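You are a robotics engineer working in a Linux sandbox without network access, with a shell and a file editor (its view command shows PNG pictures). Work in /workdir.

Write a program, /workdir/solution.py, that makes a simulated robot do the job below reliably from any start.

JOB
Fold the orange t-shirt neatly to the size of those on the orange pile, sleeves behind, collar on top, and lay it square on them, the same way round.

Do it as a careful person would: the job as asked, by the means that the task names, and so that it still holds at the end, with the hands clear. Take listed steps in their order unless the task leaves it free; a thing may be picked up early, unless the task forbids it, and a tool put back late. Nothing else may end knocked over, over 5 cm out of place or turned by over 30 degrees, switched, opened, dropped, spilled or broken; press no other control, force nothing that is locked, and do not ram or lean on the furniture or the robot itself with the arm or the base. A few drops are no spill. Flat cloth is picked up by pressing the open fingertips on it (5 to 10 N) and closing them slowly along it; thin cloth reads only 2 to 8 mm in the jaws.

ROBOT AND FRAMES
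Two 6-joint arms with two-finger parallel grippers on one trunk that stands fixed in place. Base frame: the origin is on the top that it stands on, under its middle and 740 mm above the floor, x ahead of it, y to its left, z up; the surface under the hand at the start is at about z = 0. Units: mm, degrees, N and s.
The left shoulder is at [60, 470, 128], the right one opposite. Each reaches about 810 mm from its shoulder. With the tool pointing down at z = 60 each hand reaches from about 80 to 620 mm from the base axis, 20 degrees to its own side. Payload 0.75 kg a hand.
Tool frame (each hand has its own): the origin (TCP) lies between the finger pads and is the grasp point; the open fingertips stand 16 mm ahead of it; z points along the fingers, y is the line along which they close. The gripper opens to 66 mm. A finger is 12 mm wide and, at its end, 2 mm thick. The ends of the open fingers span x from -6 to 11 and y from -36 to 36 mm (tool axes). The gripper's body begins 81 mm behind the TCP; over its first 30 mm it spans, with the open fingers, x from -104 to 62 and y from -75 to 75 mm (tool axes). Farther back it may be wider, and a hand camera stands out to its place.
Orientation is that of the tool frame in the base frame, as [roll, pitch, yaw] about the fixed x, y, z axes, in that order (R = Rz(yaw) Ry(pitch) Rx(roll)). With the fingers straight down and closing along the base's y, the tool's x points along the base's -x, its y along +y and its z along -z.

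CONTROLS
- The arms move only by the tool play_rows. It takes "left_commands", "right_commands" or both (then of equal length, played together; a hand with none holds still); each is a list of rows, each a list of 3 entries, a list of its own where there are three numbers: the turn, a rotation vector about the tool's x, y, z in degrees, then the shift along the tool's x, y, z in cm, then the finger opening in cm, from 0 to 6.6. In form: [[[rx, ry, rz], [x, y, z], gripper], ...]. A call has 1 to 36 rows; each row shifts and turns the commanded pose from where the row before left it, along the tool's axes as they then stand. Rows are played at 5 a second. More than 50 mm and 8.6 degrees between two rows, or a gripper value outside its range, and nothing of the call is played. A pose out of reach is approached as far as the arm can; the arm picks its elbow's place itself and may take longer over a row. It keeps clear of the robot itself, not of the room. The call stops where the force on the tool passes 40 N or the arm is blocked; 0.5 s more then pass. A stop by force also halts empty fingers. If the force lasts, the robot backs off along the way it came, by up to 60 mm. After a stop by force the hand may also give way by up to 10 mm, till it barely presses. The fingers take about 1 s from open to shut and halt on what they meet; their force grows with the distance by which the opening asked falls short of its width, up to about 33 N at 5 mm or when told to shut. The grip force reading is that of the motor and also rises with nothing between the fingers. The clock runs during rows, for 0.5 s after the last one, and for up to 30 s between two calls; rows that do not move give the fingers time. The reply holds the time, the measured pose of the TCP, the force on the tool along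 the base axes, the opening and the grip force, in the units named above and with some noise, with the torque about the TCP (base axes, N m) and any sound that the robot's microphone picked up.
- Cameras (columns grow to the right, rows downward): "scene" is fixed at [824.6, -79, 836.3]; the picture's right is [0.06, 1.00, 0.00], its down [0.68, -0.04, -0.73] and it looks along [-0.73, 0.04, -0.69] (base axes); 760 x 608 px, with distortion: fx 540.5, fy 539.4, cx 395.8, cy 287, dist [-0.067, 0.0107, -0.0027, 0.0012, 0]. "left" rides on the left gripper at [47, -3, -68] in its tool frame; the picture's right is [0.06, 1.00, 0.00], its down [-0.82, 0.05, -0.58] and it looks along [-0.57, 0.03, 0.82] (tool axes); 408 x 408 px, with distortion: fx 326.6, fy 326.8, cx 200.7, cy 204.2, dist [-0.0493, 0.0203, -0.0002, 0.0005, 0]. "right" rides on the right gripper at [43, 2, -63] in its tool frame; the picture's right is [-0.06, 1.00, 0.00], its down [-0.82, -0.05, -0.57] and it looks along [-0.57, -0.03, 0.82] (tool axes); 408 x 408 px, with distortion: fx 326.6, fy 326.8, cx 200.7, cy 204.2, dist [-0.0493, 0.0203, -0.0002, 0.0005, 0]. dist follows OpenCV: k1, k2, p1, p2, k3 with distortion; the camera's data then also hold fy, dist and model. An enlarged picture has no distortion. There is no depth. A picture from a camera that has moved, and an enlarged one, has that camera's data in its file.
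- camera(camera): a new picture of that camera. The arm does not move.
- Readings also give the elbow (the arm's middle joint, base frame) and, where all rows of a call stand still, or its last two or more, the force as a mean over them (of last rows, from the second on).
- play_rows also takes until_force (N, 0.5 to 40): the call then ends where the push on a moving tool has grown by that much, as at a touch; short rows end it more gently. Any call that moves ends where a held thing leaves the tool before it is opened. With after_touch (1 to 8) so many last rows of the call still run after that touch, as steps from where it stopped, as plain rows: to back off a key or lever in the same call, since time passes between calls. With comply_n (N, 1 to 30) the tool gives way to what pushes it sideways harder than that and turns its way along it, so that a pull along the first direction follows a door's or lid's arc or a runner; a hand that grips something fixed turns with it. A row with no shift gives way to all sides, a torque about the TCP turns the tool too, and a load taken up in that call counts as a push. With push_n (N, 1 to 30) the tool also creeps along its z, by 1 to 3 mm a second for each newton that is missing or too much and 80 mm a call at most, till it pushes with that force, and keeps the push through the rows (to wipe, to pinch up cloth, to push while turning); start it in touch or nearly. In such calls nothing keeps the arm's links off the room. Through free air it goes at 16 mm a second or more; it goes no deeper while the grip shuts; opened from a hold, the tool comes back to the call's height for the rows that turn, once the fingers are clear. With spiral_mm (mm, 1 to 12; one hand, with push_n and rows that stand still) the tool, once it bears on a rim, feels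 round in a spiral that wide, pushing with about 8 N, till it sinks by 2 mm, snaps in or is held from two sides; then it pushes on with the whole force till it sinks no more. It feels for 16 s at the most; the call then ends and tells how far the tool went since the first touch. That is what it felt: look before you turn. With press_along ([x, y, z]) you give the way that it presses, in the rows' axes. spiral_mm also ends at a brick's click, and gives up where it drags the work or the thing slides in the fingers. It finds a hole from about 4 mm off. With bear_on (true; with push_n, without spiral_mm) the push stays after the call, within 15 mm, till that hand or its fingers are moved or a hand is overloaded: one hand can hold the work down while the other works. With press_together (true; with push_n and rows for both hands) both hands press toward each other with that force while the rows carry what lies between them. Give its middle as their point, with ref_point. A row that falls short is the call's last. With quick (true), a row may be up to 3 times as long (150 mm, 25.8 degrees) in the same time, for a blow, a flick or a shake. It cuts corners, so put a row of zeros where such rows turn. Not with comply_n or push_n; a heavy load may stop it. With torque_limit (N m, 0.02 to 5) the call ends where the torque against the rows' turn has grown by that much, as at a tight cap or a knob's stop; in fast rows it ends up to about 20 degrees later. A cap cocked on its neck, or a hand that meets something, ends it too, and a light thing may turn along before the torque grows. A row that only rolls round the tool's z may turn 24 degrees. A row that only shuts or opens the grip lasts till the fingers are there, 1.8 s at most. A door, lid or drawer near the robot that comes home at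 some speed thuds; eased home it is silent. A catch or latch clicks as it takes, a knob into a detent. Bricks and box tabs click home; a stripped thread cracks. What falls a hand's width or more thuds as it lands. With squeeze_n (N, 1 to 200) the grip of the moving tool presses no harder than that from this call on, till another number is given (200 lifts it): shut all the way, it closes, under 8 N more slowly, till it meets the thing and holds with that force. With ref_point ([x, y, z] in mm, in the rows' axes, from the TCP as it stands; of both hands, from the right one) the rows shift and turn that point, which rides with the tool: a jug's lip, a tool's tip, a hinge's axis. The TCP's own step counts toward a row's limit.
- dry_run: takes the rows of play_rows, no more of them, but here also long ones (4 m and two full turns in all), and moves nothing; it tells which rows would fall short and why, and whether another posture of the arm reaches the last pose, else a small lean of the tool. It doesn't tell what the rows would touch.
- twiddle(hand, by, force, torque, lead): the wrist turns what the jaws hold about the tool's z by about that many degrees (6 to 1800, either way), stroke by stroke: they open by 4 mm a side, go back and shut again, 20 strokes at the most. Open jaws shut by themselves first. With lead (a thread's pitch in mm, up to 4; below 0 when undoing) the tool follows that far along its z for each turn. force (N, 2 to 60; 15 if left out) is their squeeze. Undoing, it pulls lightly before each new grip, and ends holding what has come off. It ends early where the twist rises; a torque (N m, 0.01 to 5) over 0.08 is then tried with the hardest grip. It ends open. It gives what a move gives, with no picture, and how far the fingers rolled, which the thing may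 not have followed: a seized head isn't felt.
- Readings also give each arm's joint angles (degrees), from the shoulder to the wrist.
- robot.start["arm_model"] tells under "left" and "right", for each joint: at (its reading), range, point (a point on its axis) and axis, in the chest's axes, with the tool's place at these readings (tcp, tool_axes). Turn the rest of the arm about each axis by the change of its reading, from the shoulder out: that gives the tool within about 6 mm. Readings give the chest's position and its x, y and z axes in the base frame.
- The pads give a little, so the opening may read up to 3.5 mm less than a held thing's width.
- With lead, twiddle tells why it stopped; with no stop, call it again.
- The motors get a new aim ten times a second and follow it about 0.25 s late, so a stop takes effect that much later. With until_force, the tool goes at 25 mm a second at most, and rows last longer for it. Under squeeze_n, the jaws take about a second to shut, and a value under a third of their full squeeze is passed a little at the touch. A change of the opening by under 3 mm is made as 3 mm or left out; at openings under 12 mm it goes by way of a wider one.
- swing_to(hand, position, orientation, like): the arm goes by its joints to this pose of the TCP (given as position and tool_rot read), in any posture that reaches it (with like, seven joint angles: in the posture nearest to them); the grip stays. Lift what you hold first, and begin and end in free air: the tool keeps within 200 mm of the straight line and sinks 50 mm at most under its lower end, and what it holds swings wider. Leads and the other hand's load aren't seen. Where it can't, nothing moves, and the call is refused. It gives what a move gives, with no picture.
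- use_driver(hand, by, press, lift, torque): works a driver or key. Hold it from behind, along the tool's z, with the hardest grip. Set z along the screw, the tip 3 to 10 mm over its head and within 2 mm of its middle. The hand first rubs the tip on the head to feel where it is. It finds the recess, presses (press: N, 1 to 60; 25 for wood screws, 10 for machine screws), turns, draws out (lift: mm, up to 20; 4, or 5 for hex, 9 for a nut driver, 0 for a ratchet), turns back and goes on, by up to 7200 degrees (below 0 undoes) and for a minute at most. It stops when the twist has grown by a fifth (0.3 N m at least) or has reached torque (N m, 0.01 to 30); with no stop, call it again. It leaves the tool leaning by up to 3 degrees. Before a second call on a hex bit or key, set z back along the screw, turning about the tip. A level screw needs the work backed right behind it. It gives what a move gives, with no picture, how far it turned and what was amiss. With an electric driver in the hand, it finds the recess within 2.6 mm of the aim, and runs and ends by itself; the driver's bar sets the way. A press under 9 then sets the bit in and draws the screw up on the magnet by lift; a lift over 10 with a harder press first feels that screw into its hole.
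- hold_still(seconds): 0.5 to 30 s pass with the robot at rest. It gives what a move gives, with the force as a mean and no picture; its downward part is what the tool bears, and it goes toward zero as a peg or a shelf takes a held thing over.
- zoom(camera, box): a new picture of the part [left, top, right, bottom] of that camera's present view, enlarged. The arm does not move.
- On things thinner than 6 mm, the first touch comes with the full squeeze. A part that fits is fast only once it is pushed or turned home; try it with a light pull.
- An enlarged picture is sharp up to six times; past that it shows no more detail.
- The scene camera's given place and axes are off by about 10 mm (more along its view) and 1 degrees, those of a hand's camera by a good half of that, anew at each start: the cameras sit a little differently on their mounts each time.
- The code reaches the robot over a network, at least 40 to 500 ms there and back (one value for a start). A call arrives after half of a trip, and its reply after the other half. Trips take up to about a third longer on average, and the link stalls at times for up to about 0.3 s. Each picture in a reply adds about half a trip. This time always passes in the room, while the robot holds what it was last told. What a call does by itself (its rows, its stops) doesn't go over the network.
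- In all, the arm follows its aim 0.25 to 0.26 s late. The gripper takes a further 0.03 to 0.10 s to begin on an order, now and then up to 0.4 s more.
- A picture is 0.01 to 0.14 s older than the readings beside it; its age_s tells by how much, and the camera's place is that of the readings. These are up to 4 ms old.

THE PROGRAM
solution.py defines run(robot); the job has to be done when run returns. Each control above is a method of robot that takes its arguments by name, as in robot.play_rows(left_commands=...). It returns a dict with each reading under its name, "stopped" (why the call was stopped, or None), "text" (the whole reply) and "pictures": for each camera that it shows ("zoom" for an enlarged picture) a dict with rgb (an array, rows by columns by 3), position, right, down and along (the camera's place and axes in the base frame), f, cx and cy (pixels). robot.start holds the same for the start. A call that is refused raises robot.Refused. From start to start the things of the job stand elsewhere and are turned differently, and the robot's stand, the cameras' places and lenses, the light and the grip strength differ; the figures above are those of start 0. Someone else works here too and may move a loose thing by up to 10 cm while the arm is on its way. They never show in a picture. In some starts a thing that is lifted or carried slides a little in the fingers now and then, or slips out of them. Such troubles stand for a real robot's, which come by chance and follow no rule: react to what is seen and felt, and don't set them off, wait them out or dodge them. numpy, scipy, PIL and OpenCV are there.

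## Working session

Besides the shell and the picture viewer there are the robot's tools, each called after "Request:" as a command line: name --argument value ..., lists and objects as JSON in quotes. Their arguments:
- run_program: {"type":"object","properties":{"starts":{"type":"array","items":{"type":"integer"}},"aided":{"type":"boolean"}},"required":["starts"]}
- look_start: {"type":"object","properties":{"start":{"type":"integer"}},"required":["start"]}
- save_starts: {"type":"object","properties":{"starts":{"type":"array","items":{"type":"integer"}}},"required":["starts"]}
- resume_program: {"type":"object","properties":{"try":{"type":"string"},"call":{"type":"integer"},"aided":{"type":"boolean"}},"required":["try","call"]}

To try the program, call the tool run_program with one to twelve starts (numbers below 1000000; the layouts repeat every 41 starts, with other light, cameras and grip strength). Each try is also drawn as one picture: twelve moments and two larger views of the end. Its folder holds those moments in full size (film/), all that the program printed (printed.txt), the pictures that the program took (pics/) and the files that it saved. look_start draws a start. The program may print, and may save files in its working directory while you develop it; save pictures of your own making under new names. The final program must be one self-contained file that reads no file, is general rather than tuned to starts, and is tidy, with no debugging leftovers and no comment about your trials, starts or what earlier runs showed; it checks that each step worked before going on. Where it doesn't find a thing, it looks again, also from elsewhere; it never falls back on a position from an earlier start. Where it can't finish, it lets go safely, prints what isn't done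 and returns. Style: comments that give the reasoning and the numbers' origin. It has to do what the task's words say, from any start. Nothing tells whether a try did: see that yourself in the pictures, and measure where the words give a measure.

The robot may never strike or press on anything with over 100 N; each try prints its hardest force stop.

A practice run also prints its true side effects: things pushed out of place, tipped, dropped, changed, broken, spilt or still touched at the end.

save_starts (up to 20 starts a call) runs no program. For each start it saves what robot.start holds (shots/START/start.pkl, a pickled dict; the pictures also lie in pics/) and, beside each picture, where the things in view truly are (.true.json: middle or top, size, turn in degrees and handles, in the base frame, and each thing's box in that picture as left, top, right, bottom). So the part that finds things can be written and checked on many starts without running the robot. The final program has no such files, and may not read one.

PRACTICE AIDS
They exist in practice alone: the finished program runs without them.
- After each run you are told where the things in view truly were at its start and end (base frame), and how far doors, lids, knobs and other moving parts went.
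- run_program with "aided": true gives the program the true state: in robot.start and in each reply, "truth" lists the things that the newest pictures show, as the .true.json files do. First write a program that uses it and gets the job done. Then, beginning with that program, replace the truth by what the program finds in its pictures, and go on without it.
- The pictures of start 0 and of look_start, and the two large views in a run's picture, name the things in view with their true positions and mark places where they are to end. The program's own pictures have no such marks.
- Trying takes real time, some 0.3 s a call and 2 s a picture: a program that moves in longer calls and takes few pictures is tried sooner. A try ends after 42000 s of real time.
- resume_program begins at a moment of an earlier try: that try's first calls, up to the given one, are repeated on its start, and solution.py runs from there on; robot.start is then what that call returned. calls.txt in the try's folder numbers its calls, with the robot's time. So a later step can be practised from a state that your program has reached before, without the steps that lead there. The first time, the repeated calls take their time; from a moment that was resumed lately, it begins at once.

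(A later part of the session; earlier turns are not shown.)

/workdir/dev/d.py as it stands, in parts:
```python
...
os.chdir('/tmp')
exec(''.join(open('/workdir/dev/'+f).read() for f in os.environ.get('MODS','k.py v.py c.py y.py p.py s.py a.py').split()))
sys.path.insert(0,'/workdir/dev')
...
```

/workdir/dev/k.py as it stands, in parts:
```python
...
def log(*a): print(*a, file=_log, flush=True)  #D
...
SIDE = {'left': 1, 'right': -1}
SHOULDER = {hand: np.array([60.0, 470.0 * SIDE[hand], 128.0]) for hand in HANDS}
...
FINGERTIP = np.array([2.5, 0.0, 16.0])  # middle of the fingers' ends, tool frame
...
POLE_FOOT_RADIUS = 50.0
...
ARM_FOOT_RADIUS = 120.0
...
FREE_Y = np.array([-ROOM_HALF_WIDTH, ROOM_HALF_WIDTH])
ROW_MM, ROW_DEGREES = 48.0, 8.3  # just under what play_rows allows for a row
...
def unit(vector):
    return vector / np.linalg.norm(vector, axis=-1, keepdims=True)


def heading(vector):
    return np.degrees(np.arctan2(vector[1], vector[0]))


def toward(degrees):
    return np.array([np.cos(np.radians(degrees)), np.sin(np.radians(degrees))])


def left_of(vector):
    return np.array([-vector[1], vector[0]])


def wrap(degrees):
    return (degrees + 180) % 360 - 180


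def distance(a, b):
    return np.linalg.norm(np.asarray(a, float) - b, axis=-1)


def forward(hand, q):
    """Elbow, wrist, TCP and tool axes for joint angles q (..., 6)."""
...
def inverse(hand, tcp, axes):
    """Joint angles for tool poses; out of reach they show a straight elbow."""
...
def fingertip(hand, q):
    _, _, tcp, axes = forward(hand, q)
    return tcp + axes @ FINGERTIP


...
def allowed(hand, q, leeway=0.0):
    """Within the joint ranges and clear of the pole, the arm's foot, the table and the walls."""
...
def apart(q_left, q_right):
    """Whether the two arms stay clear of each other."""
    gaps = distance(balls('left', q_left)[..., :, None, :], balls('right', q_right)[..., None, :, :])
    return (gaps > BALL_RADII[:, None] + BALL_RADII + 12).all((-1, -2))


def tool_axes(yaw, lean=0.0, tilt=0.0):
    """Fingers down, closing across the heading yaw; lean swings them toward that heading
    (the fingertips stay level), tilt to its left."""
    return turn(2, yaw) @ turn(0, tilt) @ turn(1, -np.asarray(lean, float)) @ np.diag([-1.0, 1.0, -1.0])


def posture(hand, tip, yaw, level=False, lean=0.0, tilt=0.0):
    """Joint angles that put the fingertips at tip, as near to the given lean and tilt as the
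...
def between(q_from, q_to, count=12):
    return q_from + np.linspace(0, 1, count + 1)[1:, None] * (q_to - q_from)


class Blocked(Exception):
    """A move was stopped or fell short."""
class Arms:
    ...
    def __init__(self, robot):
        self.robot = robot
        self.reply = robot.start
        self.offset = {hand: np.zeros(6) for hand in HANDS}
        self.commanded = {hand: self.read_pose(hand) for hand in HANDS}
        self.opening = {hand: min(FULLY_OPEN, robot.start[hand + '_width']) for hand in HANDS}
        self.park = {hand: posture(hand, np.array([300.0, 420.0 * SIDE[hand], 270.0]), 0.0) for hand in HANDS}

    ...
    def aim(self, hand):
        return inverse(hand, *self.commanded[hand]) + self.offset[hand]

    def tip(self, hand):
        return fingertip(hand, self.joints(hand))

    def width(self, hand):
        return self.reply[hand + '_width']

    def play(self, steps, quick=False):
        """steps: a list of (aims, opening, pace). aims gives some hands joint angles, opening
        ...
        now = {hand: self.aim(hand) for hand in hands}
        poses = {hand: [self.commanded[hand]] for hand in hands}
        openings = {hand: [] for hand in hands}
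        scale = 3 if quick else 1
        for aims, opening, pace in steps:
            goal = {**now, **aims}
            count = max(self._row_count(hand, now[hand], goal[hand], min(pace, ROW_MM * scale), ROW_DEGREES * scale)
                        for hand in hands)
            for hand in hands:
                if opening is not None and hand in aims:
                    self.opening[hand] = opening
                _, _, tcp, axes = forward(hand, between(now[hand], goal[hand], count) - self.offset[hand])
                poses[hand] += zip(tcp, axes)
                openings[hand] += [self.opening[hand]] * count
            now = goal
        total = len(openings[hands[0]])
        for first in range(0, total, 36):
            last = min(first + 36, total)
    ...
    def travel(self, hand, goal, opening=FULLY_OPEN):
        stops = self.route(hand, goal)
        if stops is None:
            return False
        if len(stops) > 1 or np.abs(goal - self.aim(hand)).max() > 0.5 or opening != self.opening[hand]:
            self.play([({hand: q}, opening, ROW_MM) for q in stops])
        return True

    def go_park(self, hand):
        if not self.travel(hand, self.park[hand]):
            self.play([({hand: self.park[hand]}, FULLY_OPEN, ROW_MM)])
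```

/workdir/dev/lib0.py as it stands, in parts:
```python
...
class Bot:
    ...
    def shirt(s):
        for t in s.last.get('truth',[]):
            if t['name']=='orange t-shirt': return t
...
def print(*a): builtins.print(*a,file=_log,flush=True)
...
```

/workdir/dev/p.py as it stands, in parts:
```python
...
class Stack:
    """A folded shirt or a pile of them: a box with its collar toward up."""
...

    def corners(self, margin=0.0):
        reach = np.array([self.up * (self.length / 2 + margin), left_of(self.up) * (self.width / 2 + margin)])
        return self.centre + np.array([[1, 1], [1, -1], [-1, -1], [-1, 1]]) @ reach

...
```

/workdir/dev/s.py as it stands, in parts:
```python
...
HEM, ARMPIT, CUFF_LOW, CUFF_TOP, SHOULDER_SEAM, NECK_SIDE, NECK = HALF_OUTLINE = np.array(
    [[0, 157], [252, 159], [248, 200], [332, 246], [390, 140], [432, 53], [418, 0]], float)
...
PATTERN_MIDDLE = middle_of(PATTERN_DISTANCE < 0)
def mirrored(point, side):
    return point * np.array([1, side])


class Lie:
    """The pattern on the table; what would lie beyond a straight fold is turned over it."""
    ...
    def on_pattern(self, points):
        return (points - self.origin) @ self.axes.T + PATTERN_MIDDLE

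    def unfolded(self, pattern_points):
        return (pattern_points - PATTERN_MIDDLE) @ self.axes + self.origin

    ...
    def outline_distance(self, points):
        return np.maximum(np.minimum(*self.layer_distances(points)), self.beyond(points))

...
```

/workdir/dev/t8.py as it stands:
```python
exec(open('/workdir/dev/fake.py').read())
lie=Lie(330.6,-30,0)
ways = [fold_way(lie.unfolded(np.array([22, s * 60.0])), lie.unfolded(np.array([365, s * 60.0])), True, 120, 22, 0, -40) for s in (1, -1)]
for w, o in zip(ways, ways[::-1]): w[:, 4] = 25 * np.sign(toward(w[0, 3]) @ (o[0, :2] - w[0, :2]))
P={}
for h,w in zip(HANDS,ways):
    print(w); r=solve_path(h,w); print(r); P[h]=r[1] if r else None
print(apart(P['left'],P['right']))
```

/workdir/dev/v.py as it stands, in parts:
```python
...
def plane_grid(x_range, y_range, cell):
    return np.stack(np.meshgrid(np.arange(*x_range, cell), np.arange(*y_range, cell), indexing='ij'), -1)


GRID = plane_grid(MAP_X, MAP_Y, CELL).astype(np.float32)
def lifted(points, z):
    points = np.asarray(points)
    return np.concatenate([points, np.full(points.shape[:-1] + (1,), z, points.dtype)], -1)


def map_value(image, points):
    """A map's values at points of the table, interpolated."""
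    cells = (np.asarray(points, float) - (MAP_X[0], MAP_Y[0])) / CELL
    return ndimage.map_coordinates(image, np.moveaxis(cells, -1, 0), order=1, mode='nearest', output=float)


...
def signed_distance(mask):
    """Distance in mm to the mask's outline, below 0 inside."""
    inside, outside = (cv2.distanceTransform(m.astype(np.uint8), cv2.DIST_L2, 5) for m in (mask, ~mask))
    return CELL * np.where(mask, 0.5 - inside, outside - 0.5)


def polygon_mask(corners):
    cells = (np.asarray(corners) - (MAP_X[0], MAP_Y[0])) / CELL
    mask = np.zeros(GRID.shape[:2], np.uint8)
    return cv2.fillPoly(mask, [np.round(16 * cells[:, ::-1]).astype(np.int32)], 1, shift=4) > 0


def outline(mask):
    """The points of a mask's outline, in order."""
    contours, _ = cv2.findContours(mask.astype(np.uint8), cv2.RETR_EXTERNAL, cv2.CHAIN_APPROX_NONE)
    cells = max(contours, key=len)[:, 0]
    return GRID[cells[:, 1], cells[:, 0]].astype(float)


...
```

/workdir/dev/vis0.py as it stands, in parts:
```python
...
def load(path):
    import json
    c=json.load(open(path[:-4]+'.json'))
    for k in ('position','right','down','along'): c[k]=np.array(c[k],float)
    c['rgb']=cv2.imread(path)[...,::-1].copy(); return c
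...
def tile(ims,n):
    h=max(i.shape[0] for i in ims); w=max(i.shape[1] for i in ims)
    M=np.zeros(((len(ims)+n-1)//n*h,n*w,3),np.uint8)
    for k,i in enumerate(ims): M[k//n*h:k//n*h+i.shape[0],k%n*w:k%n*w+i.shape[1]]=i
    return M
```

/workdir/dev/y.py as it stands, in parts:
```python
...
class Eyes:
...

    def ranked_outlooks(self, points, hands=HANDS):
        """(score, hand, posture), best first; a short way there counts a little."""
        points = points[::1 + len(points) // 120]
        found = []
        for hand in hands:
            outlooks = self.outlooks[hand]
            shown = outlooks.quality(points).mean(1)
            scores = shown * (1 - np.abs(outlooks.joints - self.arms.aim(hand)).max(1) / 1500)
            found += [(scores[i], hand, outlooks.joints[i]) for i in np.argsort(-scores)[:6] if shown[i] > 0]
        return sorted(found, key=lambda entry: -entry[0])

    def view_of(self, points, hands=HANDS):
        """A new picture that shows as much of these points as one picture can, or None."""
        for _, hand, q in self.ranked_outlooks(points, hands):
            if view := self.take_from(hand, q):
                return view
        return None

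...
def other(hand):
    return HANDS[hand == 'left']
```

View /tmp/a.png

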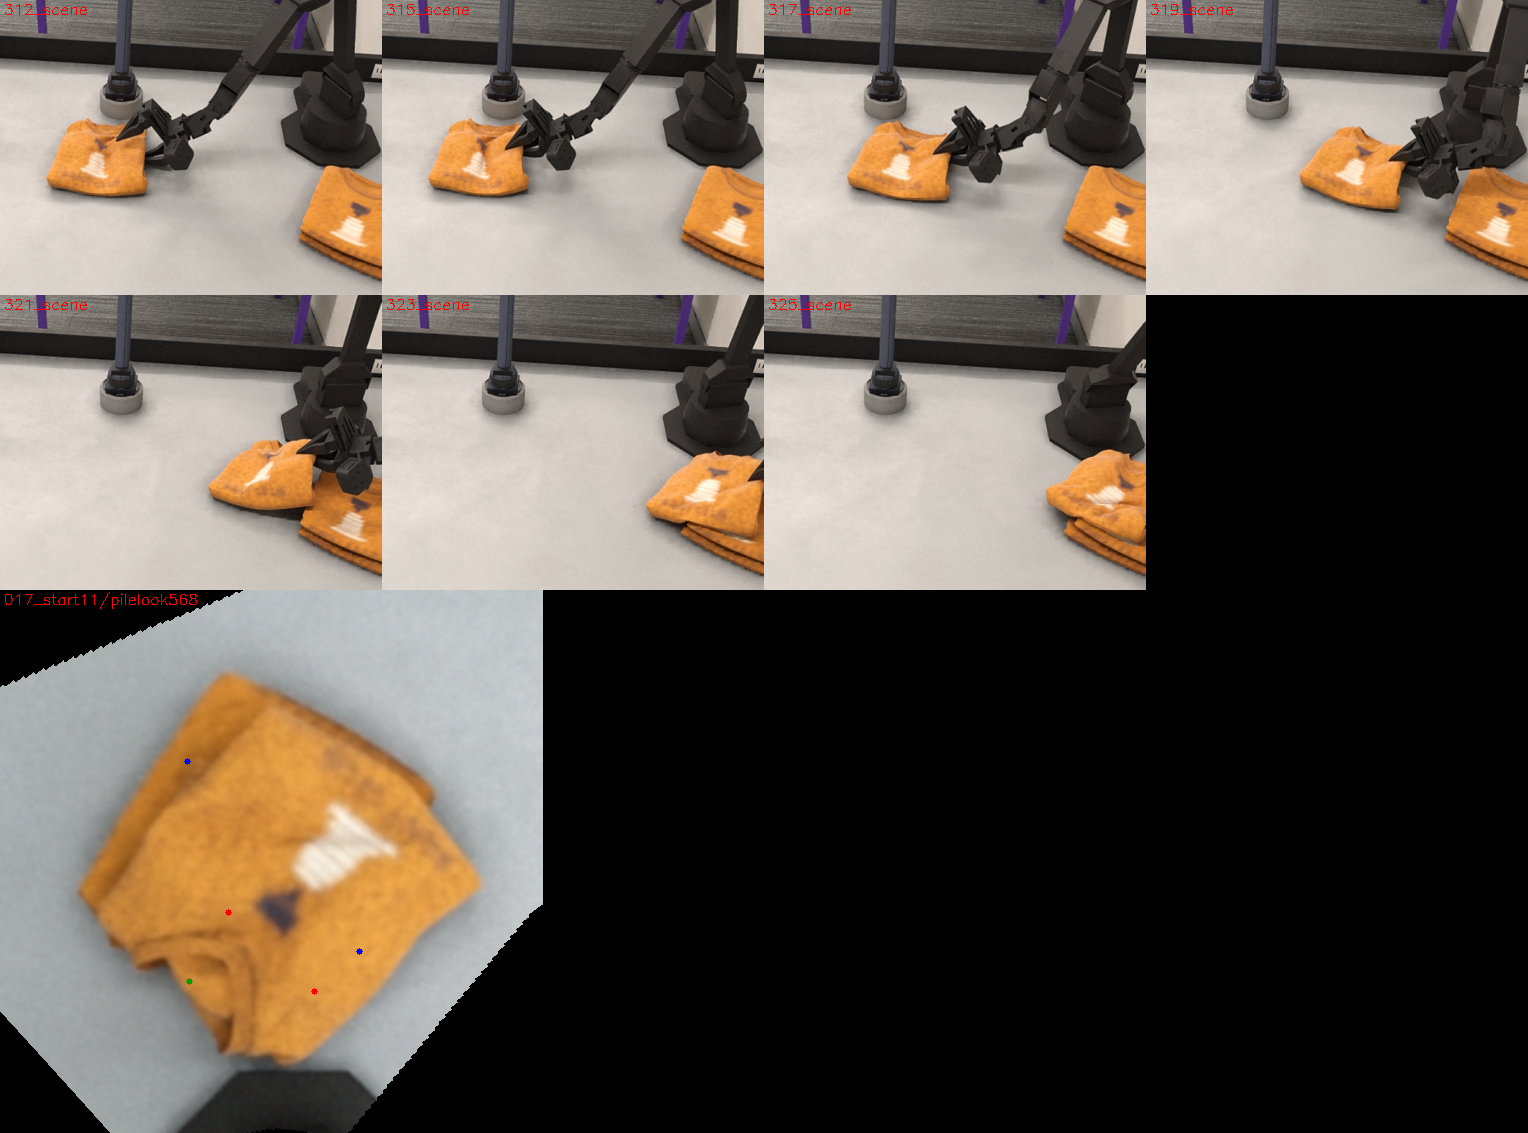

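```bash
cd /workdir/dev
mkdir -p old; cp a.py m.py s.py k.py y.py old/; mv e1.py e2.py e3.py e4.py e5.py e6.py e7.py ba.py sfm.py t.py t8.py old/ 2>/dev/null
cat > a.py <<'E'


# ---------------------------------------------------------------------------
# Taking hold of cloth and carrying it
# ---------------------------------------------------------------------------

HOVER_Z = 85.0     # fingertips clear a heap
AIM_Z = 28.0       # here the lag of the soft joints is read and made up for
PRESS_Z = -3.0     # the cloth is met at 3 mm and the arm gives about 1 mm a newton: 5 to 10 N
PRESS_SLIDE = 5.0  # under that push the soft joints let the fingertips slide this far outward
EMPTY = 1.0        # shut jaws read 0, and 2 to 8 mm with cloth


def solve_path(hand, way, skew, flips):
    """(strain, flip, postures) that take hold at the way's first row and go through the others, or None.
    The jaws are alike both ways round; flip -1 is the way round opposite to the rows' heading."""
    best = None
    for flip in flips:
        path, strains = [], []
        for *point, yaw, lean, tilt in [[*way[0, :2], way[0, 2] + HOVER_Z, *way[0, 3:]], *way]:
            wish = (yaw + skew + 90 * (1 - flip), flip * lean, flip * tilt)
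            q = posture(hand, np.array(point), wish[0], len(path) < 2 and len(flips) > 1, *wish[1:])
            if q is None or (path and np.abs(q - path[-1]).max() > 110):
                break
            path.append(q)
            strains.append(1 - forward(hand, q)[3][:, 2] @ tool_axes(*wish)[:, 2])
        else:
            path = np.array(path)
            strain = 3 * strains[1] + strains[-1] + np.mean(strains) + np.abs(path[:, 5]).max() / 1500
            passed = np.vstack([between(a, b, 4) for a, b in zip(path, path[1:])])
            if allowed(hand, passed, leeway=5).all() and (best is None or strain < best[0]):
                best = (strain, flip, path)
    return best


class Carry:
    """One grip with one or both hands, and the way that the fingertips go from there."""

    def __init__(self, ways, opening=44.0, pace=ROW_MM, skews=(0, 25, -25), flips=(1, -1)):
        """ways: for each hand rows of x, y, z, the heading of the ridge in its jaws, lean and tilt.
        skews: by how much the ridge may be turned where the arm could not reach otherwise."""
        self.ways = {hand: np.pad(way, ((0, 0), (0, 6 - way.shape[1]))) for hand, way in ways.items()}
        self.opening, self.pace = opening, pace
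        self.paths, self.flips, self.strain = {}, {}, 0.0
        for hand, way in self.ways.items():
            best = (np.inf, None, None)
            for skew in skews:
                if best[0] > 0.6 and (solved := solve_path(hand, way, skew, flips)):
                    best = min(best, (solved[0] + abs(skew) / 100, *solved[1:]), key=lambda entry: entry[0])
            strain, self.flips[hand], self.paths[hand] = best
            self.strain += strain
            if not self.possible:
                return
        if len(ways) == 2 and not apart(self.paths['left'], self.paths['right']).all():
            self.strain = np.inf

    @property
    def possible(self):
        return np.isfinite(self.strain)


def easiest(carries):
    return min((carry for carry in carries if carry and carry.possible), key=lambda carry: carry.strain, default=None)


def first_possible(costs, build, tries=40):
    """The cheapest candidate that the arms can carry out."""
    for number in np.argsort(costs)[:tries]:
        if np.isfinite(costs[number]) and (carry := build(number)) and carry.possible:
            carry.strain += costs[number] / 30
            return carry
    return None


def pinch_strain(hand, points, yaws):
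    """For many points at once: by how much the hand must lean to pinch there; inf where it cannot."""
    leans = np.arange(-45.0, 46, 15)
    strain = np.full(len(points), np.inf)
    for flip in (0, 180):
        axes = tool_axes(np.asarray(yaws, float)[..., None] + flip, leans)
        q = inverse(hand, lifted(points, 0.0)[:, None] - axes @ FINGERTIP, axes)
        good = allowed(hand, q) & (q[..., 2] > 36)
        strain = np.minimum(strain, np.where(good, 3 - 3 * np.cos(np.radians(leans)), np.inf).min(1))
    return strain


def shifted(hand, q, shift):
    """The posture with the hand shifted, but not turned."""
    _, _, tcp, axes = forward(hand, q)
    return inverse(hand, tcp + shift, axes)


def smooth(corners, spacing=70.0):
    """Rows along a polyline, no more than spacing mm and 45 degrees of heading apart."""
    corners = np.array(corners, float)
    rows = [corners[0]]
    for a, b in zip(corners, corners[1:]):
        count = max(1, distance(a[:3], b[:3]) / spacing, np.abs(a - b)[3:4].sum() / 45)
        rows += list(between(a, b, int(np.ceil(count))))
    return np.array(rows)


def hover(arms, carry):
    hands = list(carry.paths)
    for hand in HANDS:
        if hand not in hands:
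            arms.go_park(hand)
    for order in (hands, hands[::-1]):
        if all(arms.travel(hand, carry.paths[hand][0], carry.opening) for hand in order):
            return
        for hand in HANDS:
            arms.go_park(hand)
    raise Blocked('no way to the cloth')


def shut(arms, postures):
    arms.play([(postures, 0.0, ROW_MM)])
    arms.holding = set(postures)
    if min(arms.width(hand) for hand in postures) < EMPTY:
        raise Blocked('the fingers caught no cloth')


def pinch(arms, carry):
    hover(arms, carry)
    down = {hand: path[1] for hand, path in carry.paths.items()}
    over = {hand: shifted(hand, q, [0, 0, AIM_Z]) for hand, q in down.items()}
    arms.play([(over, None, 30)])
    pressed = {}
    for hand, q in down.items():
        lag = np.clip(fingertip(hand, over[hand]) - arms.tip(hand), -10, 10)
        inward = unit(SHOULDER[hand][:2] - arms.tip(hand)[:2])
        pressed[hand] = shifted(hand, q, lag + [*PRESS_SLIDE * inward, PRESS_Z])
    arms.play([(pressed, None, 14)])
    shut(arms, pressed)
    log('pinched', [(h, arms.tip(h), fingertip(h, down[h]), arms.width(h)) for h in down])  #D


def follow(arms, carry, first=2, last=None):
    count = len(next(iter(carry.paths.values())))
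    steps = [({hand: path[i] for hand, path in carry.paths.items()}, None, carry.pace)
             for i in range(first, count if last is None else last)]
    if steps:
        arms.play(steps)
    if min(arms.width(hand) for hand in carry.paths) < EMPTY:
        raise Blocked('the cloth slipped out')


def let_go(arms, hands, opening=24.0):
    """Opens a little, so as not to shove the cloth, and backs away along the fingers and upward."""
    here = {hand: arms.aim(hand) for hand in hands}
    above = {}
    for hand in hands:
        back = unit([0, 0, 1] - forward(hand, here[hand])[3][:, 2])
        raised = [shifted(hand, here[hand], rise * way) for rise in (80, 55, 30) for way in (back, np.eye(3)[2])]
        above[hand] = next((q for q in raised if allowed(hand, q)), here[hand])
    arms.holding = set()
    arms.play([(here, opening, ROW_MM)])
    arms.play([(above, None, 25)])


# ---------------------------------------------------------------------------
# Where there is room
# ---------------------------------------------------------------------------

class Room:
    """The free part of the table."""

    def __init__(self, pile, far_edge):
        x, y = GRID[..., 0], GRID[..., 1]
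        FREE_Y[:] = np.percentile(np.r_[FREE_Y, pile.corners(margin=10)[:, 1]], [0, 100])
        self.pile = pile
        self.to_pile = signed_distance(polygon_mask(pile.corners()))
        self.to_robot = np.minimum(np.hypot(x, y) - POLE_FOOT_RADIUS,
                                   np.hypot(x - SHOULDER['left'][0], np.abs(y) - SHOULDER['left'][1]) - ARM_FOOT_RADIUS)
        self.to_things = np.minimum(self.to_pile - 8, self.to_robot)
        self.to_edge = np.minimum.reduce([far_edge - x, x + 70, y - FREE_Y[0], FREE_Y[1] - y])
        self.clearance = np.minimum(self.to_things, self.to_edge)

    def crowding(self, points, margin=25.0):
        """How much points (..., n, 2) lack of their margin to anything."""
        return (np.maximum(margin - map_value(self.clearance, points), 0)**2).mean(-1)**0.5


def placings(step=30.0, angle_step=15.0):
    """A grid of places and headings on the table: the places, the headings and their unit vectors."""
    x, y, angle = (part.ravel() for part in np.meshgrid(
        np.arange(30.0, 620, step), np.arange(-420.0, 421, step), np.arange(0.0, 360, angle_step)))
    return np.c_[x, y], angle, toward(angle).T


def placed(shape, places, directions):
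    """A shape (n, 2) at each of the places, its x along each of the directions."""
    return places[:, None] + shape[:, :1] * directions[:, None] + shape[:, 1:] * left_of(directions.T).T[:, None]


def stretch(hand, points, easy=570.0):
    """How far points lie beyond where the hand reaches with its fingers about down."""
    far = distance(points, SHOULDER[hand][:2])
    return np.maximum(far - easy, 0) + np.maximum(230 - far, 0)
E
cat > g.py <<'E'


# ---------------------------------------------------------------------------
# Spreading the shirt
# ---------------------------------------------------------------------------

HANG_Z = 535.0   # the shirt's longest line, from a hem corner to the far sleeve, hangs free
LAY_Z = 12.0
HEM_GRIP = np.array([17.0, 140.0])  # where on the pattern a hem corner is pinched
HEM_DROP = 420.0                    # from there to the collar


def nearest_alike(yaw, wanted):
    """The jaws are alike both ways round: yaw or its opposite, whichever is nearer to wanted."""
    return wanted + wrap(2 * (yaw - wanted)) / 2


def tip_near(mask, point, size=40.0):
    """Where to pinch the cloth's tip at point, and the heading in which the tip points."""
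    cells = GRID[mask].astype(float)
    grip = cells[distance(cells, point) < size].mean(0)
    return grip, heading(grip - cells[distance(cells, point) < 2 * size].mean(0))


def corner_near(mask, point, outward):
    """The mask's point near this one that stands out most in the given direction."""
    points = outline(mask)
    away = distance(points, point)
    points = points[away < away.min() + 45]
    return points[np.argmax(points @ outward)]


def farthest_pair(mask):
    points = outline(mask)[::3]
    spans = distance(points[:, None], points)
    return points[list(np.unravel_index(spans.argmax(), spans.shape))]


def plan_line(room, grip, yaw, surface=0.0):
    """One hand hangs the shirt up by grip and lays it down in a line, so that its lowest corner trails."""
    places, angles, directions = placings()
    line = placed(np.array([[x, y] for x in np.linspace(-260, 290, 10) for y in (-70, 0, 70)]), places, directions)
    tails, ends = places - 260 * directions, places + 260 * directions
    shared = 2 * room.crowding(line) + 0.02 * distance(tails, grip) + 0.5 * np.maximum(np.abs(ends[:, 1]) - 430, 0)
    options = []
    for hand in HANDS:
        turned = yaw + np.array([0.0, 30, -30, 60, -60, 90])
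        strains = pinch_strain(hand, np.tile(grip, (6, 1)), turned) + np.abs(turned - yaw) / 100
        if np.isinf(strains.min()):
            continue
        # The run-up may come in at an angle, where the arm would not reach straight behind the line.
        bends = np.array([0.0, -35, 35, -70, 70])
        run_ups = tails - 150 * np.moveaxis(toward(angles + bends[:, None]), 0, -1)
        reaches = distance(run_ups, SHOULDER[hand][:2])
        run_up_costs = (0.05 * np.abs(bends)[:, None] + 0.3 * np.maximum(reaches - 620, 0) + 1000 * (reaches > 670)
                        + 0.2 * np.maximum(70 - map_value(room.to_things, run_ups), 0)
                        + 0.6 * np.maximum(150 - distance(run_ups, 0), 0))
        starts = run_ups[run_up_costs.argmin(0), np.arange(len(angles))]
        costs = (shared + run_up_costs.min(0) + 0.3 * stretch(hand, ends)
                 + 0.3 * stretch(other(hand), tails + 70 * directions))

        def build(n):
            # Up high the arm reaches farthest with the hand in line with it.
            first, top, last = (heading(point - SHOULDER[hand][:2]) for point in (grip, starts[n], ends[n]))
            first, last = nearest_alike(turned[strains.argmin()], first), nearest_alike(angles[n], last)
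            carry = Carry({hand: smooth([
                [*grip, surface, first], [*grip, surface + 110, first], [*(grip + starts[n]) / 2, 400, top],
                [*starts[n], HANG_Z, top], [*tails[n], HANG_Z - 40, top],
                [*(tails[n] + 130 * directions[n]), HANG_Z - 120, top],
                [*(ends[n] - 30 * directions[n]), 45, last], [*ends[n], LAY_Z, last]], 120)}, skews=(0,))
            carry.footprint = line[n]
            return carry
        options.append(first_possible(costs, build))
    return easiest(options)


class Lays:
    """Ways in which both hands lift the shirt by two grips, stretch it and lay it down, trailing."""

    def __init__(self, grips, span, drop, sides=(1, -1)):
        """The cloth hangs down by drop. The hands lead toward the given sides of the line
        from the first grip to the second (1: its left)."""
        self.grips, self.span, self.drop, self.sides = grips, span, drop, sides

    def best(self, costs, ends, angles, run=None, tries=25):
        """The best of the lays that end at ends, leading along angles, after a run of that length."""
        directions = toward(angles).T
        starts = ends - (run or self.drop + 50) * directions
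        options = []
        for first_hand in HANDS:
            # Lines are headings from the right hand to the left one; past 115 degrees off y the arms would cross.
            line_now = 90 + wrap(heading(SIDE[first_hand] * (self.grips[0] - self.grips[1])) - 90)
            for side in self.sides if abs(line_now - 90) < 115 else ():
                lines = 90 + wrap(angles + 90 * side * SIDE[first_hand] - 90)
                halves = self.span / 2 * toward(lines).T
                effort = 0.03 * np.abs(lines - line_now) + 0.05 * np.abs(lines - 90) + sum(
                    0.3 * stretch(hand, at + SIDE[hand] * halves, easy)
                    for hand in HANDS for at, easy in ((starts, 620), (ends, 570)))
                options.append(first_possible(np.where(np.abs(lines - 90) < 100, costs + effort, np.inf),
                                              lambda n: self._carry(line_now, lines[n], starts[n], ends[n]), tries))
        return easiest(options)

    def _carry(self, line_now, line, start, end):
        middle, apart_now, high = np.mean(self.grips, 0), distance(*self.grips), self.drop + 10
        direction = unit(end - start)
        # A shallow touch-down makes the cloth trail instead of piling up.
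        poses = smooth([[*middle, 0, line_now, apart_now], [*middle, 90, line_now, apart_now],
                        [*(middle + start) / 2, 0.75 * high, (line_now + line) / 2, self.span],
                        [*start, high, line, self.span], [*(start + 0.28 * (end - start)), high - 70, line, self.span],
                        [*(end - 30 * direction), 40, line, self.span], [*end, LAY_Z, line, self.span]], 80)
        offsets = poses[:, 4:] / 2 * np.c_[toward(poses[:, 3]).T, np.zeros(len(poses))]
        carry = Carry({hand: np.c_[poses[:, :3] + SIDE[hand] * offsets, poses[:, 3]] for hand in HANDS})
        carry.direction = direction
        carry.footprint = placed(np.array([[x, y * max(200, self.span / 2)] for x in (20, 20 - self.drop)
                                           for y in (-1, 1)]), end[None], direction[None])[0]
        return carry

    def anywhere(self, room):
        places, angles, directions = placings()
        shape = np.array([[x, y] for x in np.linspace(-0.5, 0.5, 7) * self.drop for y in np.linspace(-245, 245, 7)])
        starts = places - (self.drop / 2 + 70) * directions
        costs = 2 * room.crowding(placed(shape, places, directions)) + 0.5 * np.maximum(110 - distance(starts, 0), 0)
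        return self.best(costs, places + (self.drop / 2 - 20) * directions, angles)

    def crosswise(self, room):
        """A short lay that leaves the grips along x, so that the hands can change corners."""
        ends, angles, directions = placings(20.0)
        across = np.abs(directions[:, 0]) < 0.1
        ends, angles, directions = ends[across], angles[across], directions[across]
        shape = np.array([[x, y] for x in (20, -80, -180, -280) for y in np.linspace(-160, 160, 5)])
        costs = 2 * room.crowding(placed(shape, ends, directions))
        for hand in HANDS:
            for side in (1, -1):
                corners = ends + [side * self.span / 2, 0]
                costs += 10 * np.minimum.reduce([pinch_strain(hand, corners, np.full(len(ends), yaw))
                                                 for yaw in (0, 25, -25)])
        return self.best(costs, ends, angles, run=260.0)
E
cat > f.py <<'E'


# ---------------------------------------------------------------------------
# Folding
# ---------------------------------------------------------------------------

SLEEVE_X, HEM_X = 305.0, 25.0  # where along the pattern the sides are pinched
# The side folds taper toward the hem. That gives the flaps there enough cloth to stay down,
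# and makes up for the width that the cross fold squeezes out of them.
HEM_TAPER = 20.0
SIDE_LOOP, CROSS_LOOP = 9.0, 14.0  # cloth that the round of a fold takes up
SHOULDER_Y = 68.0                  # the cross fold's grips hold both the shoulder and the sleeve's flap


def edge_at(mask, start, direction):
    """How far from start the mask ends along direction."""
    steps = np.arange(0.0, 320)
    return steps[map_value(mask, start + steps[:, None] * direction) > 0.5].max(initial=0)


def tracked(lie, mask, open_sides):
    """The pattern's place from the parts of the outline that no fold has changed."""
    points = outline(mask)
    numbers = [*lie.origin, lie.angle]
    for tolerance in (10, 5, 3):
        x, y = Lie(*numbers).on_pattern(points).T
        use = ((x > 370) & (np.abs(y) < 72)) | ((x < 40) & (np.abs(y) < 50))
        for side in open_sides:
            use |= (x < 225) & (side * y > 0)
        if use.sum() < 30:
            break
        numbers = least_squares(lambda n: Lie(*n).outline_distance(points[use]), numbers,
                                loss='cauchy', f_scale=tolerance, x_scale=(1, 1, 0.3)).x
    return Lie(*numbers)


def fold_way(edge, goal, inward, bite, opening, land, last_tilt):
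    """The way that turns the cloth's edge over from edge to goal. The inner finger bites this far
    in from the edge and the outer one stands on the table, so little cloth is gathered."""
    start, end = edge + bite * inward, goal - bite * inward
    free = distance(start, end) / 2 + 5
    # The arc is high, so that the flap hangs and does not shove the shirt. The fingers end
    # pointing back at the fold, as the cloth runs.
    rows = [[*(start - opening / 2 * inward), 0, 0]] + [
        [*(start + part * (end - start)), z, swing * last_tilt]
        for part, z, swing in ((0, 0.35 * free + 8, 0), (0.2, 0.75 * free + 10, 0), (0.5, 0.9 * free + 12, 0.3),
                               (0.8, 0.65 * free + 12, 0.7), (1.04, 0.2 * free + land, 1), (1, land, 1))]
    return np.array([[x, y, z, heading(inward) - 90, 0, tilt] for x, y, z, tilt in rows])


def plan_side_fold(lie, edge, x, side, cloth, line):
    """Folds the side over along line; cloth is how much of it lies between the shirt's middle and edge."""
    goal = lie.unfolded(np.array([x, side * (2 * line + SIDE_LOOP - cloth)]))
    way = fold_way(edge, goal, -side * left_of(lie.up), 25.0, 36.0, 14.0, -50.0)
    return easiest(Carry({hand: way}, opening=36.0, pace=22.0) for hand in HANDS)


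def cross_fold_x(length):
    """Where on the pattern to fold across, for the collar's half to come out this long."""
    return NECK_SIDE[0] - length - CROSS_LOOP


def plan_cross_fold(lie, edges, length):
    """Both hands turn the shoulders at edges over onto the hem."""
    fold = cross_fold_x(length)
    ways = []
    for edge, opposite in zip(edges, edges[::-1]):
        x, y = lie.on_pattern(edge)
        way = fold_way(edge, lie.unfolded(np.array([2 * fold + CROSS_LOOP - x, y])), -lie.up, 38.0, 44.0, 22.0, -40.0)
        # The hands are wider than the grips are apart, so their fingers lean toward each other.
        way[:, 4] = np.sign(toward(way[0, 3]) @ (opposite - edge))
        ways.append(way)
    for lean in (30, 40, 50):
        leaning = [way * [1, 1, 1, 1, lean, 1] for way in ways]
        if carry := easiest(Carry(dict(zip(hands, leaning)), pace=30.0) for hands in (HANDS, HANDS[::-1])):
            return carry
    return None


def side_lines(pile):
    """(x, half width) of the side folds on the pattern."""
    return (HEM_X, pile.width / 2 - HEM_TAPER), (SLEEVE_X, pile.width / 2)


def folded_at(lie, pile):
    """Where the folded shirt will lie."""
    middle = cross_fold_x(pile.length) - pile.length / 2
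    return Stack(lie.unfolded(np.array([middle, 0.0])), -lie.up, pile.width, pile.length, 0.0)
E
cat > z.py <<'E'


# ---------------------------------------------------------------------------
# Onto the pile
# ---------------------------------------------------------------------------
# Often only one arm reaches the pile, and hung from one hand a folded shirt falls apart. So a
# finger slides under its edge, the jaws hold all layers, and the hand tows it low onto the pile.

SCOOP_TILT, SCOOP_OPENING = -55.0, 60.0  # any flatter, and the finger rail would meet the table
SCOOP_RUN, SCOOP_DEPTH = 45.0, 32.0      # the lower finger glides from this far outside to this far under
SCOOP_BITE = 26.0                        # the edge ends up this far behind the fingertips
# From the lower fingertip to the middle between both, forward and up.
SCOOP_AHEAD, SCOOP_RISE = (SCOOP_OPENING / 2 + 1) * toward(-SCOOP_TILT)
TOW_TILT = -48.0
# Towed, the shirt follows like a trailer: it points from its centre of weight to the grip and
# pivots about a point this far behind the grip. The fold's end is the heavier one.
TOW_BAR, HEAVY_SHIFT = 165.0, 20.0
LEADS = np.arange(70.0, 291, 10)  # angles from the collar to the grip; the hem does not reach the collar's end


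def weight_centre(stack):
    return stack.centre - HEAVY_SHIFT * stack.up


def rim_along(stack, leads):
    """How far the stack's outline is from its centre of weight at these angles from its collar."""
    along, across = toward(leads)
    return np.minimum((stack.length / 2 + np.sign(along) * HEAVY_SHIFT) / np.maximum(np.abs(along), 1e-6),
                      stack.width / 2 / np.maximum(np.abs(across), 1e-6))


def tow_curve(grip, angle, goal, goal_angle, count=15):
    """Grips (..., count, 2) and headings that tow the shirt from one place and heading to another.
    The pivot runs on a cubic curve."""
    first, last = (np.moveaxis(toward(a), 0, -1)[..., None, :] for a in (angle, goal_angle))
    start, end = grip[..., None, :] - TOW_BAR * first, goal[..., None, :] - TOW_BAR * last
    third = distance(start, end)[..., None] / 3
    # A short first handle and a long last one do the turning early, before the climb.
    near, far = start + 0.7 * third * first, end - 1.5 * third * last
    t = np.linspace(0, 1, count)[:, None]
    pivots = (1 - t)**3 * start + 3 * t * (1 - t)**2 * near + 3 * t**2 * (1 - t) * far + t**3 * end
    directions = unit((1 - t)**2 * (near - start) + 2 * t * (1 - t) * (far - near) + t**2 * (end - far))
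    return pivots + TOW_BAR * directions, np.degrees(np.unwrap(np.arctan2(directions[..., 1], directions[..., 0])))


def tow_costs(room, stack, goal, leads):
    """For each lead the grips, the headings and how awkward that tow is."""
    arm = rim_along(stack, leads) - SCOOP_BITE
    angles = [heading(end.up) + leads for end in (stack, goal)]
    start, end = (weight_centre(at) + (arm * toward(angle)).T for at, angle in zip((stack, goal), angles))
    grips, headings = tow_curve(start, angles[0], end, angles[1])
    steps = np.diff(grips, axis=1)
    # Pulled far off its trailing line, the shirt would buckle.
    slant = np.abs(wrap(heading(steps.T).T - (headings[:, 1:] + headings[:, :-1]) / 2))
    costs = 0.15 * slant.mean(1) + 0.5 * slant[:, -5:].mean(1) + 2 * np.maximum(slant.max(1) - 50, 0)
    directions = toward(headings.T).T
    ups = toward((headings - leads[:, None]).ravel()).T
    centres = (grips - arm[:, None, None] * directions).reshape(-1, 2) + HEAVY_SHIFT * ups
    rim = placed(plane_grid((-1, 1.1), (-1, 1.1), 0.5).reshape(-1, 2) * (stack.length / 2, stack.width / 2), centres, ups)
    # The pile itself may stand close to the robot or the table's edge; the way need be no freer than that.
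    for clearance in (room.to_robot, room.to_edge + 20):
        nearest = map_value(clearance, rim).min(1).reshape(headings.shape)
        costs += np.maximum(np.minimum(nearest[:, [0, -1]].min(1), 10) - nearest.min(1), 0)
    # An edge or a corner leads evenly; in between the shirt climbs the pile askew.
    costs += 0.15 * np.abs(leads[:, None] - [90, 135, 180, 225, 270]).min(1) + 3 * (np.abs(np.abs(leads - 180) - 45) < 23)
    return grips, headings, costs


def tow_rows(room, grips, headings, floor):
    """The way from floor, the height that the shirt lies on, to the top of whatever it ends on."""
    gaps = map_value(room.to_pile, grips)
    to_end = np.cumsum(np.r_[0, distance(grips[1:], grips[:-1])[::-1]])[::-1]
    # The finger rail runs 150 mm ahead of the grip and must clear the pile. At the pile's edge
    # the grip is higher yet, so that the shirt's drooping corners pass over it.
    top = room.pile.top
    z = np.interp(gaps, [30, 110, 190, 260], [top + 62, top + 30, top + 22, 36])
    z = np.minimum(z, (top if gaps[-1] < 30 else 0) + 30 + 0.45 * to_end)
    return np.array([[*grip, max(height, floor + 30), angle - 90, 0, TOW_TILT]
                     for grip, height, angle in zip(grips, z, headings)])


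def plan_tow(room, stack, goal, mask=None, tries=8):
    """The tow that brings the folded shirt from stack to goal, or None."""
    grips, headings, costs = tow_costs(room, stack, goal, LEADS)
    options = []
    for hand in HANDS:
        def build(n):
            out = toward(headings[n, 0])
            centre = weight_centre(stack)
            edge = centre + out * (rim_along(stack, LEADS[n]) if mask is None else edge_at(mask, centre, out))
            glide = [[*(edge + (step - SCOOP_AHEAD) * out), SCOOP_RISE, headings[n, 0] - 90, 0, SCOOP_TILT]
                     for step in (SCOOP_RUN, -SCOOP_DEPTH)]
            rows = tow_rows(room, grips[n], headings[n], 0.0)
            carry = Carry({hand: np.vstack([glide, rows[1:]])}, SCOOP_OPENING, 22.0, skews=(0,))
            carry.lead, carry.headings = LEADS[n], headings[n]
            # The finger rail is as low as the lower finger and needs room behind it.
            behind = edge + np.outer([SCOOP_RUN, 100, 170], out)
            fits = carry.possible and map_value(room.to_things, behind).min() > 25
            return carry if fits and forward(hand, carry.paths[hand][1])[3][:, 2] @ tool_axes(*glide[0][3:])[:, 2] > 0.93 else None
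        effort = 0.1 * stretch(hand, grips, 640).max(1)
        options.append(first_possible(np.where(costs + effort < 60, costs + effort, np.inf), build, tries))
    return easiest(options)


def scoop(arms, carry):
    """Slides the lower finger under the shirt's edge and shuts the jaws on all its layers."""
    (hand, path), = carry.paths.items()
    start, end = carry.ways[hand][:2, :3]
    hover(arms, carry)
    arms.play([({hand: shifted(hand, path[1], [0, 0, 22])}, None, 30)])
    lag = np.clip(start + [0, 0, 22] - arms.tip(hand), -10, 10)
    arms.play([({hand: shifted(hand, path[1], lag)}, None, 10)])
    # Pushed along the table the finger would jam. So it only touches down to feel the height, and
    # then glides 2 mm above that in short steps, each corrected by what the last one missed.
    rise = np.array([0, 0, arms.tip(hand)[2] + 2 - start[2]])
    lag = np.array([0, 0, 2.0])
    for wanted in between(start, end, 6) + rise:
        q = shifted(hand, path[1], wanted + lag - start)
        arms.play([({hand: q}, None, 8)])
        log('glide', wanted - arms.tip(hand))  #D
        lag += np.array([0.5, 0.5, 0.8]) * np.clip(wanted - arms.tip(hand), -8, 8)
    shut(arms, {hand: q})


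def moved_to(stack, mask, guess, seen):
    """Where the folded shirt is now: stack and mask show it earlier, seen are points of its outline now."""
    distances = signed_distance(mask)

    def misfit(numbers):
        up = toward(numbers[2])
        return map_value(distances, stack.point((seen - numbers[:2]) @ np.array([up, left_of(up)]).T))

    numbers = [*guess.centre, heading(guess.up)]
    for tolerance in (20, 8, 4):
        numbers = least_squares(misfit, numbers, loss='cauchy', f_scale=tolerance, x_scale=(1, 1, 0.5)).x
    found = Stack(numbers[:2], toward(numbers[2]), stack.width, stack.length, stack.top)
    return found, float(np.mean(np.abs(misfit(numbers)) < 10))


# ---------------------------------------------------------------------------
# Where to lay the shirt flat
# ---------------------------------------------------------------------------

def flat_places(room):
    """Places where the flat shirt can be folded and towed from: the Lies and how awkward each is."""
    pile = room.pile
    places, angles, ups = placings(20.0, 10.0)

    def at(points):
        return placed(np.array(points, float) - PATTERN_MIDDLE, places, ups)

    body = [[x, y] for x in np.linspace(0, 400, 9) for y in np.linspace(-157, 157, 5)] + [[432, 53], [432, -53]]
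    sleeves = [mirrored(point, side) for point in (CUFF_LOW, CUFF_TOP) for side in (1, -1)]
    collar_end = 2 * cross_fold_x(pile.length) + CROSS_LOOP - NECK_SIDE[0]
    costs = (np.maximum(15 - map_value(room.clearance, at(body)).min(1), 0)
             + 0.3 * np.maximum(5 - map_value(room.clearance, at(sleeves)).min(1), 0)
             + np.maximum(15 - map_value(room.to_things, at([[collar_end, y] for y in (-90, 0, 90)])).min(1), 0)
             + 0.3 * np.maximum(60 - map_value(room.to_robot, at([[490, y] for y in range(-200, 201, 50)])).min(1), 0))
    keep = np.argsort(costs)[:1500]
    places, angles, ups, costs = places[keep], angles[keep], ups[keep], costs[keep]
    for x, y in ((HEM_X, 150), (SLEEVE_X, 205)):
        for side in (1, -1):
            costs += 12 * np.minimum.reduce([pinch_strain(hand, at([[x, side * y]])[:, 0], angles + skew) + abs(skew) / 50
                                             for hand in HANDS for skew in (0, 25, -25)])
    for hand in HANDS:
        side = SIDE[hand] * np.where(ups[:, :1] > 0, 1, -1)
        shoulder, landing, hem, run_up = (np.where(side > 0, *np.swapaxes(at([[x, y], [x, -y]]), 0, 1)) for x, y in (
            (405, SHOULDER_Y), (collar_end + 40, SHOULDER_Y), HEM_GRIP, (480, HEM_GRIP[1])))
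        costs += 6 * np.minimum.reduce([pinch_strain(hand, shoulder, angles + 90 + skew) + abs(skew) / 50
                                        for skew in (0, 25, -25)])
        costs += 0.1 * (stretch(hand, landing) + stretch(hand, hem) + stretch(hand, run_up, 650))
    lies = []
    for n in np.argsort(costs)[:150]:
        lie = Lie(*places[n], angles[n])
        lies.append((costs[n] + min(tow_costs(room, folded_at(lie, pile), pile, LEADS)[2].min(), 60), lie))
    return sorted(lies, key=lambda entry: entry[0])
E
python - <<'E'
s=open('p.py').read()
s=s.replace('''    def corners(self, margin=0.0):''','''    def point(self, local):
        return self.centre + local @ np.array([self.up, left_of(self.up)])

    def local(self, points):
        return (points - self.centre) @ np.array([self.up, left_of(self.up)]).T

    def corners(self, margin=0.0):''')
open('p.py','w').write(s)
s=open('k.py').read()
s=s.replace("        self.park = {hand","        self.holding = set()\n        self.park = {hand")
s=s.replace("""        if not self.travel(hand, self.park[hand]):""","""        if hand not in self.holding and not self.travel(hand, self.park[hand]):""")
open('k.py','w').write(s)
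s=open('y.py').read()
s=s.replace("def ranked_outlooks(self, points, hands=HANDS):","def ranked_outlooks(self, points):").replace("        for hand in hands:\n            outlooks","        for hand in sorted(set(HANDS) - self.arms.holding):\n            outlooks")
s=s.replace("def view_of(self, points, hands=HANDS):","def view_of(self, points):").replace("self.ranked_outlooks(points, hands)","self.ranked_outlooks(points)")
open('y.py','w').write(s)
E
sed -i "s/'k.py v.py c.py y.py p.py s.py a.py'/'k.py v.py c.py y.py p.py s.py a.py g.py f.py z.py'/" d.py
python - <<'E'
import glob,pickle,json
for f in sorted(glob.glob('/workdir/runs/0*/look01.pkl')):
    D=pickle.load(open(f,'rb')); print(f.split('/')[-2],D['edge'],end='; ')
E
ls /workdir/shots/10/pics; python - <<'E'
import json,glob
for s in (10,15,24,26,28,31,40):
    for f in glob.glob(f'/workdir/shots/{s}/pics/*.true.json'):
        T=json.load(open(f)); T=T if isinstance(T,list) else T.get('things',T)
        print(s,f[-22:],[(t['centre'],t.get('yaw')) for t in T if 'folded' in t['name']][:1])
E
```

```text
009_start0 634.0; 009_start1 596.0; 009_start11 590.0; 009_start12 640.0; 009_start17 590.0; 009_start18 594.0; 009_start19 674.0; 009_start2 584.0; 009_start21 590.0; 009_start30 438.0; 009_start33 674.0; 009_start8 492.0; 010_start0 634.0; 010_start1 598.0; 010_start11 590.0; 010_start12 640.0; 010_start17 590.0; 010_start18 594.0; 010_start19 674.0; 010_start2 586.0; 010_start21 590.0; 010_start33 676.0; 010_start6 640.0; 010_start8 492.0; 013_start11 590.0; 014_start11 590.0; 000_left.json
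000_left.png
000_left.true.json
000_right.json
000_right.png
000_right.true.json
000_scene.json
000_scene.png
000_scene.true.json
10 cs/000_scene.true.json []
10 cs/000_right.true.json []
10 ics/000_left.true.json []
15 cs/000_scene.true.json []
15 cs/000_right.true.json []
15 ics/000_left.true.json []
24 cs/000_scene.true.json []
24 cs/000_right.true.json []
24 ics/000_left.true.json []
26 cs/000_scene.true.json []
26 cs/000_right.true.json []
26 ics/000_left.true.json []
28 cs/000_scene.true.json []
28 cs/000_right.true.json []
28 ics/000_left.true.json []
31 cs/000_scene.true.json []
31 cs/000_right.true.json []
31 ics/000_left.true.json []
```

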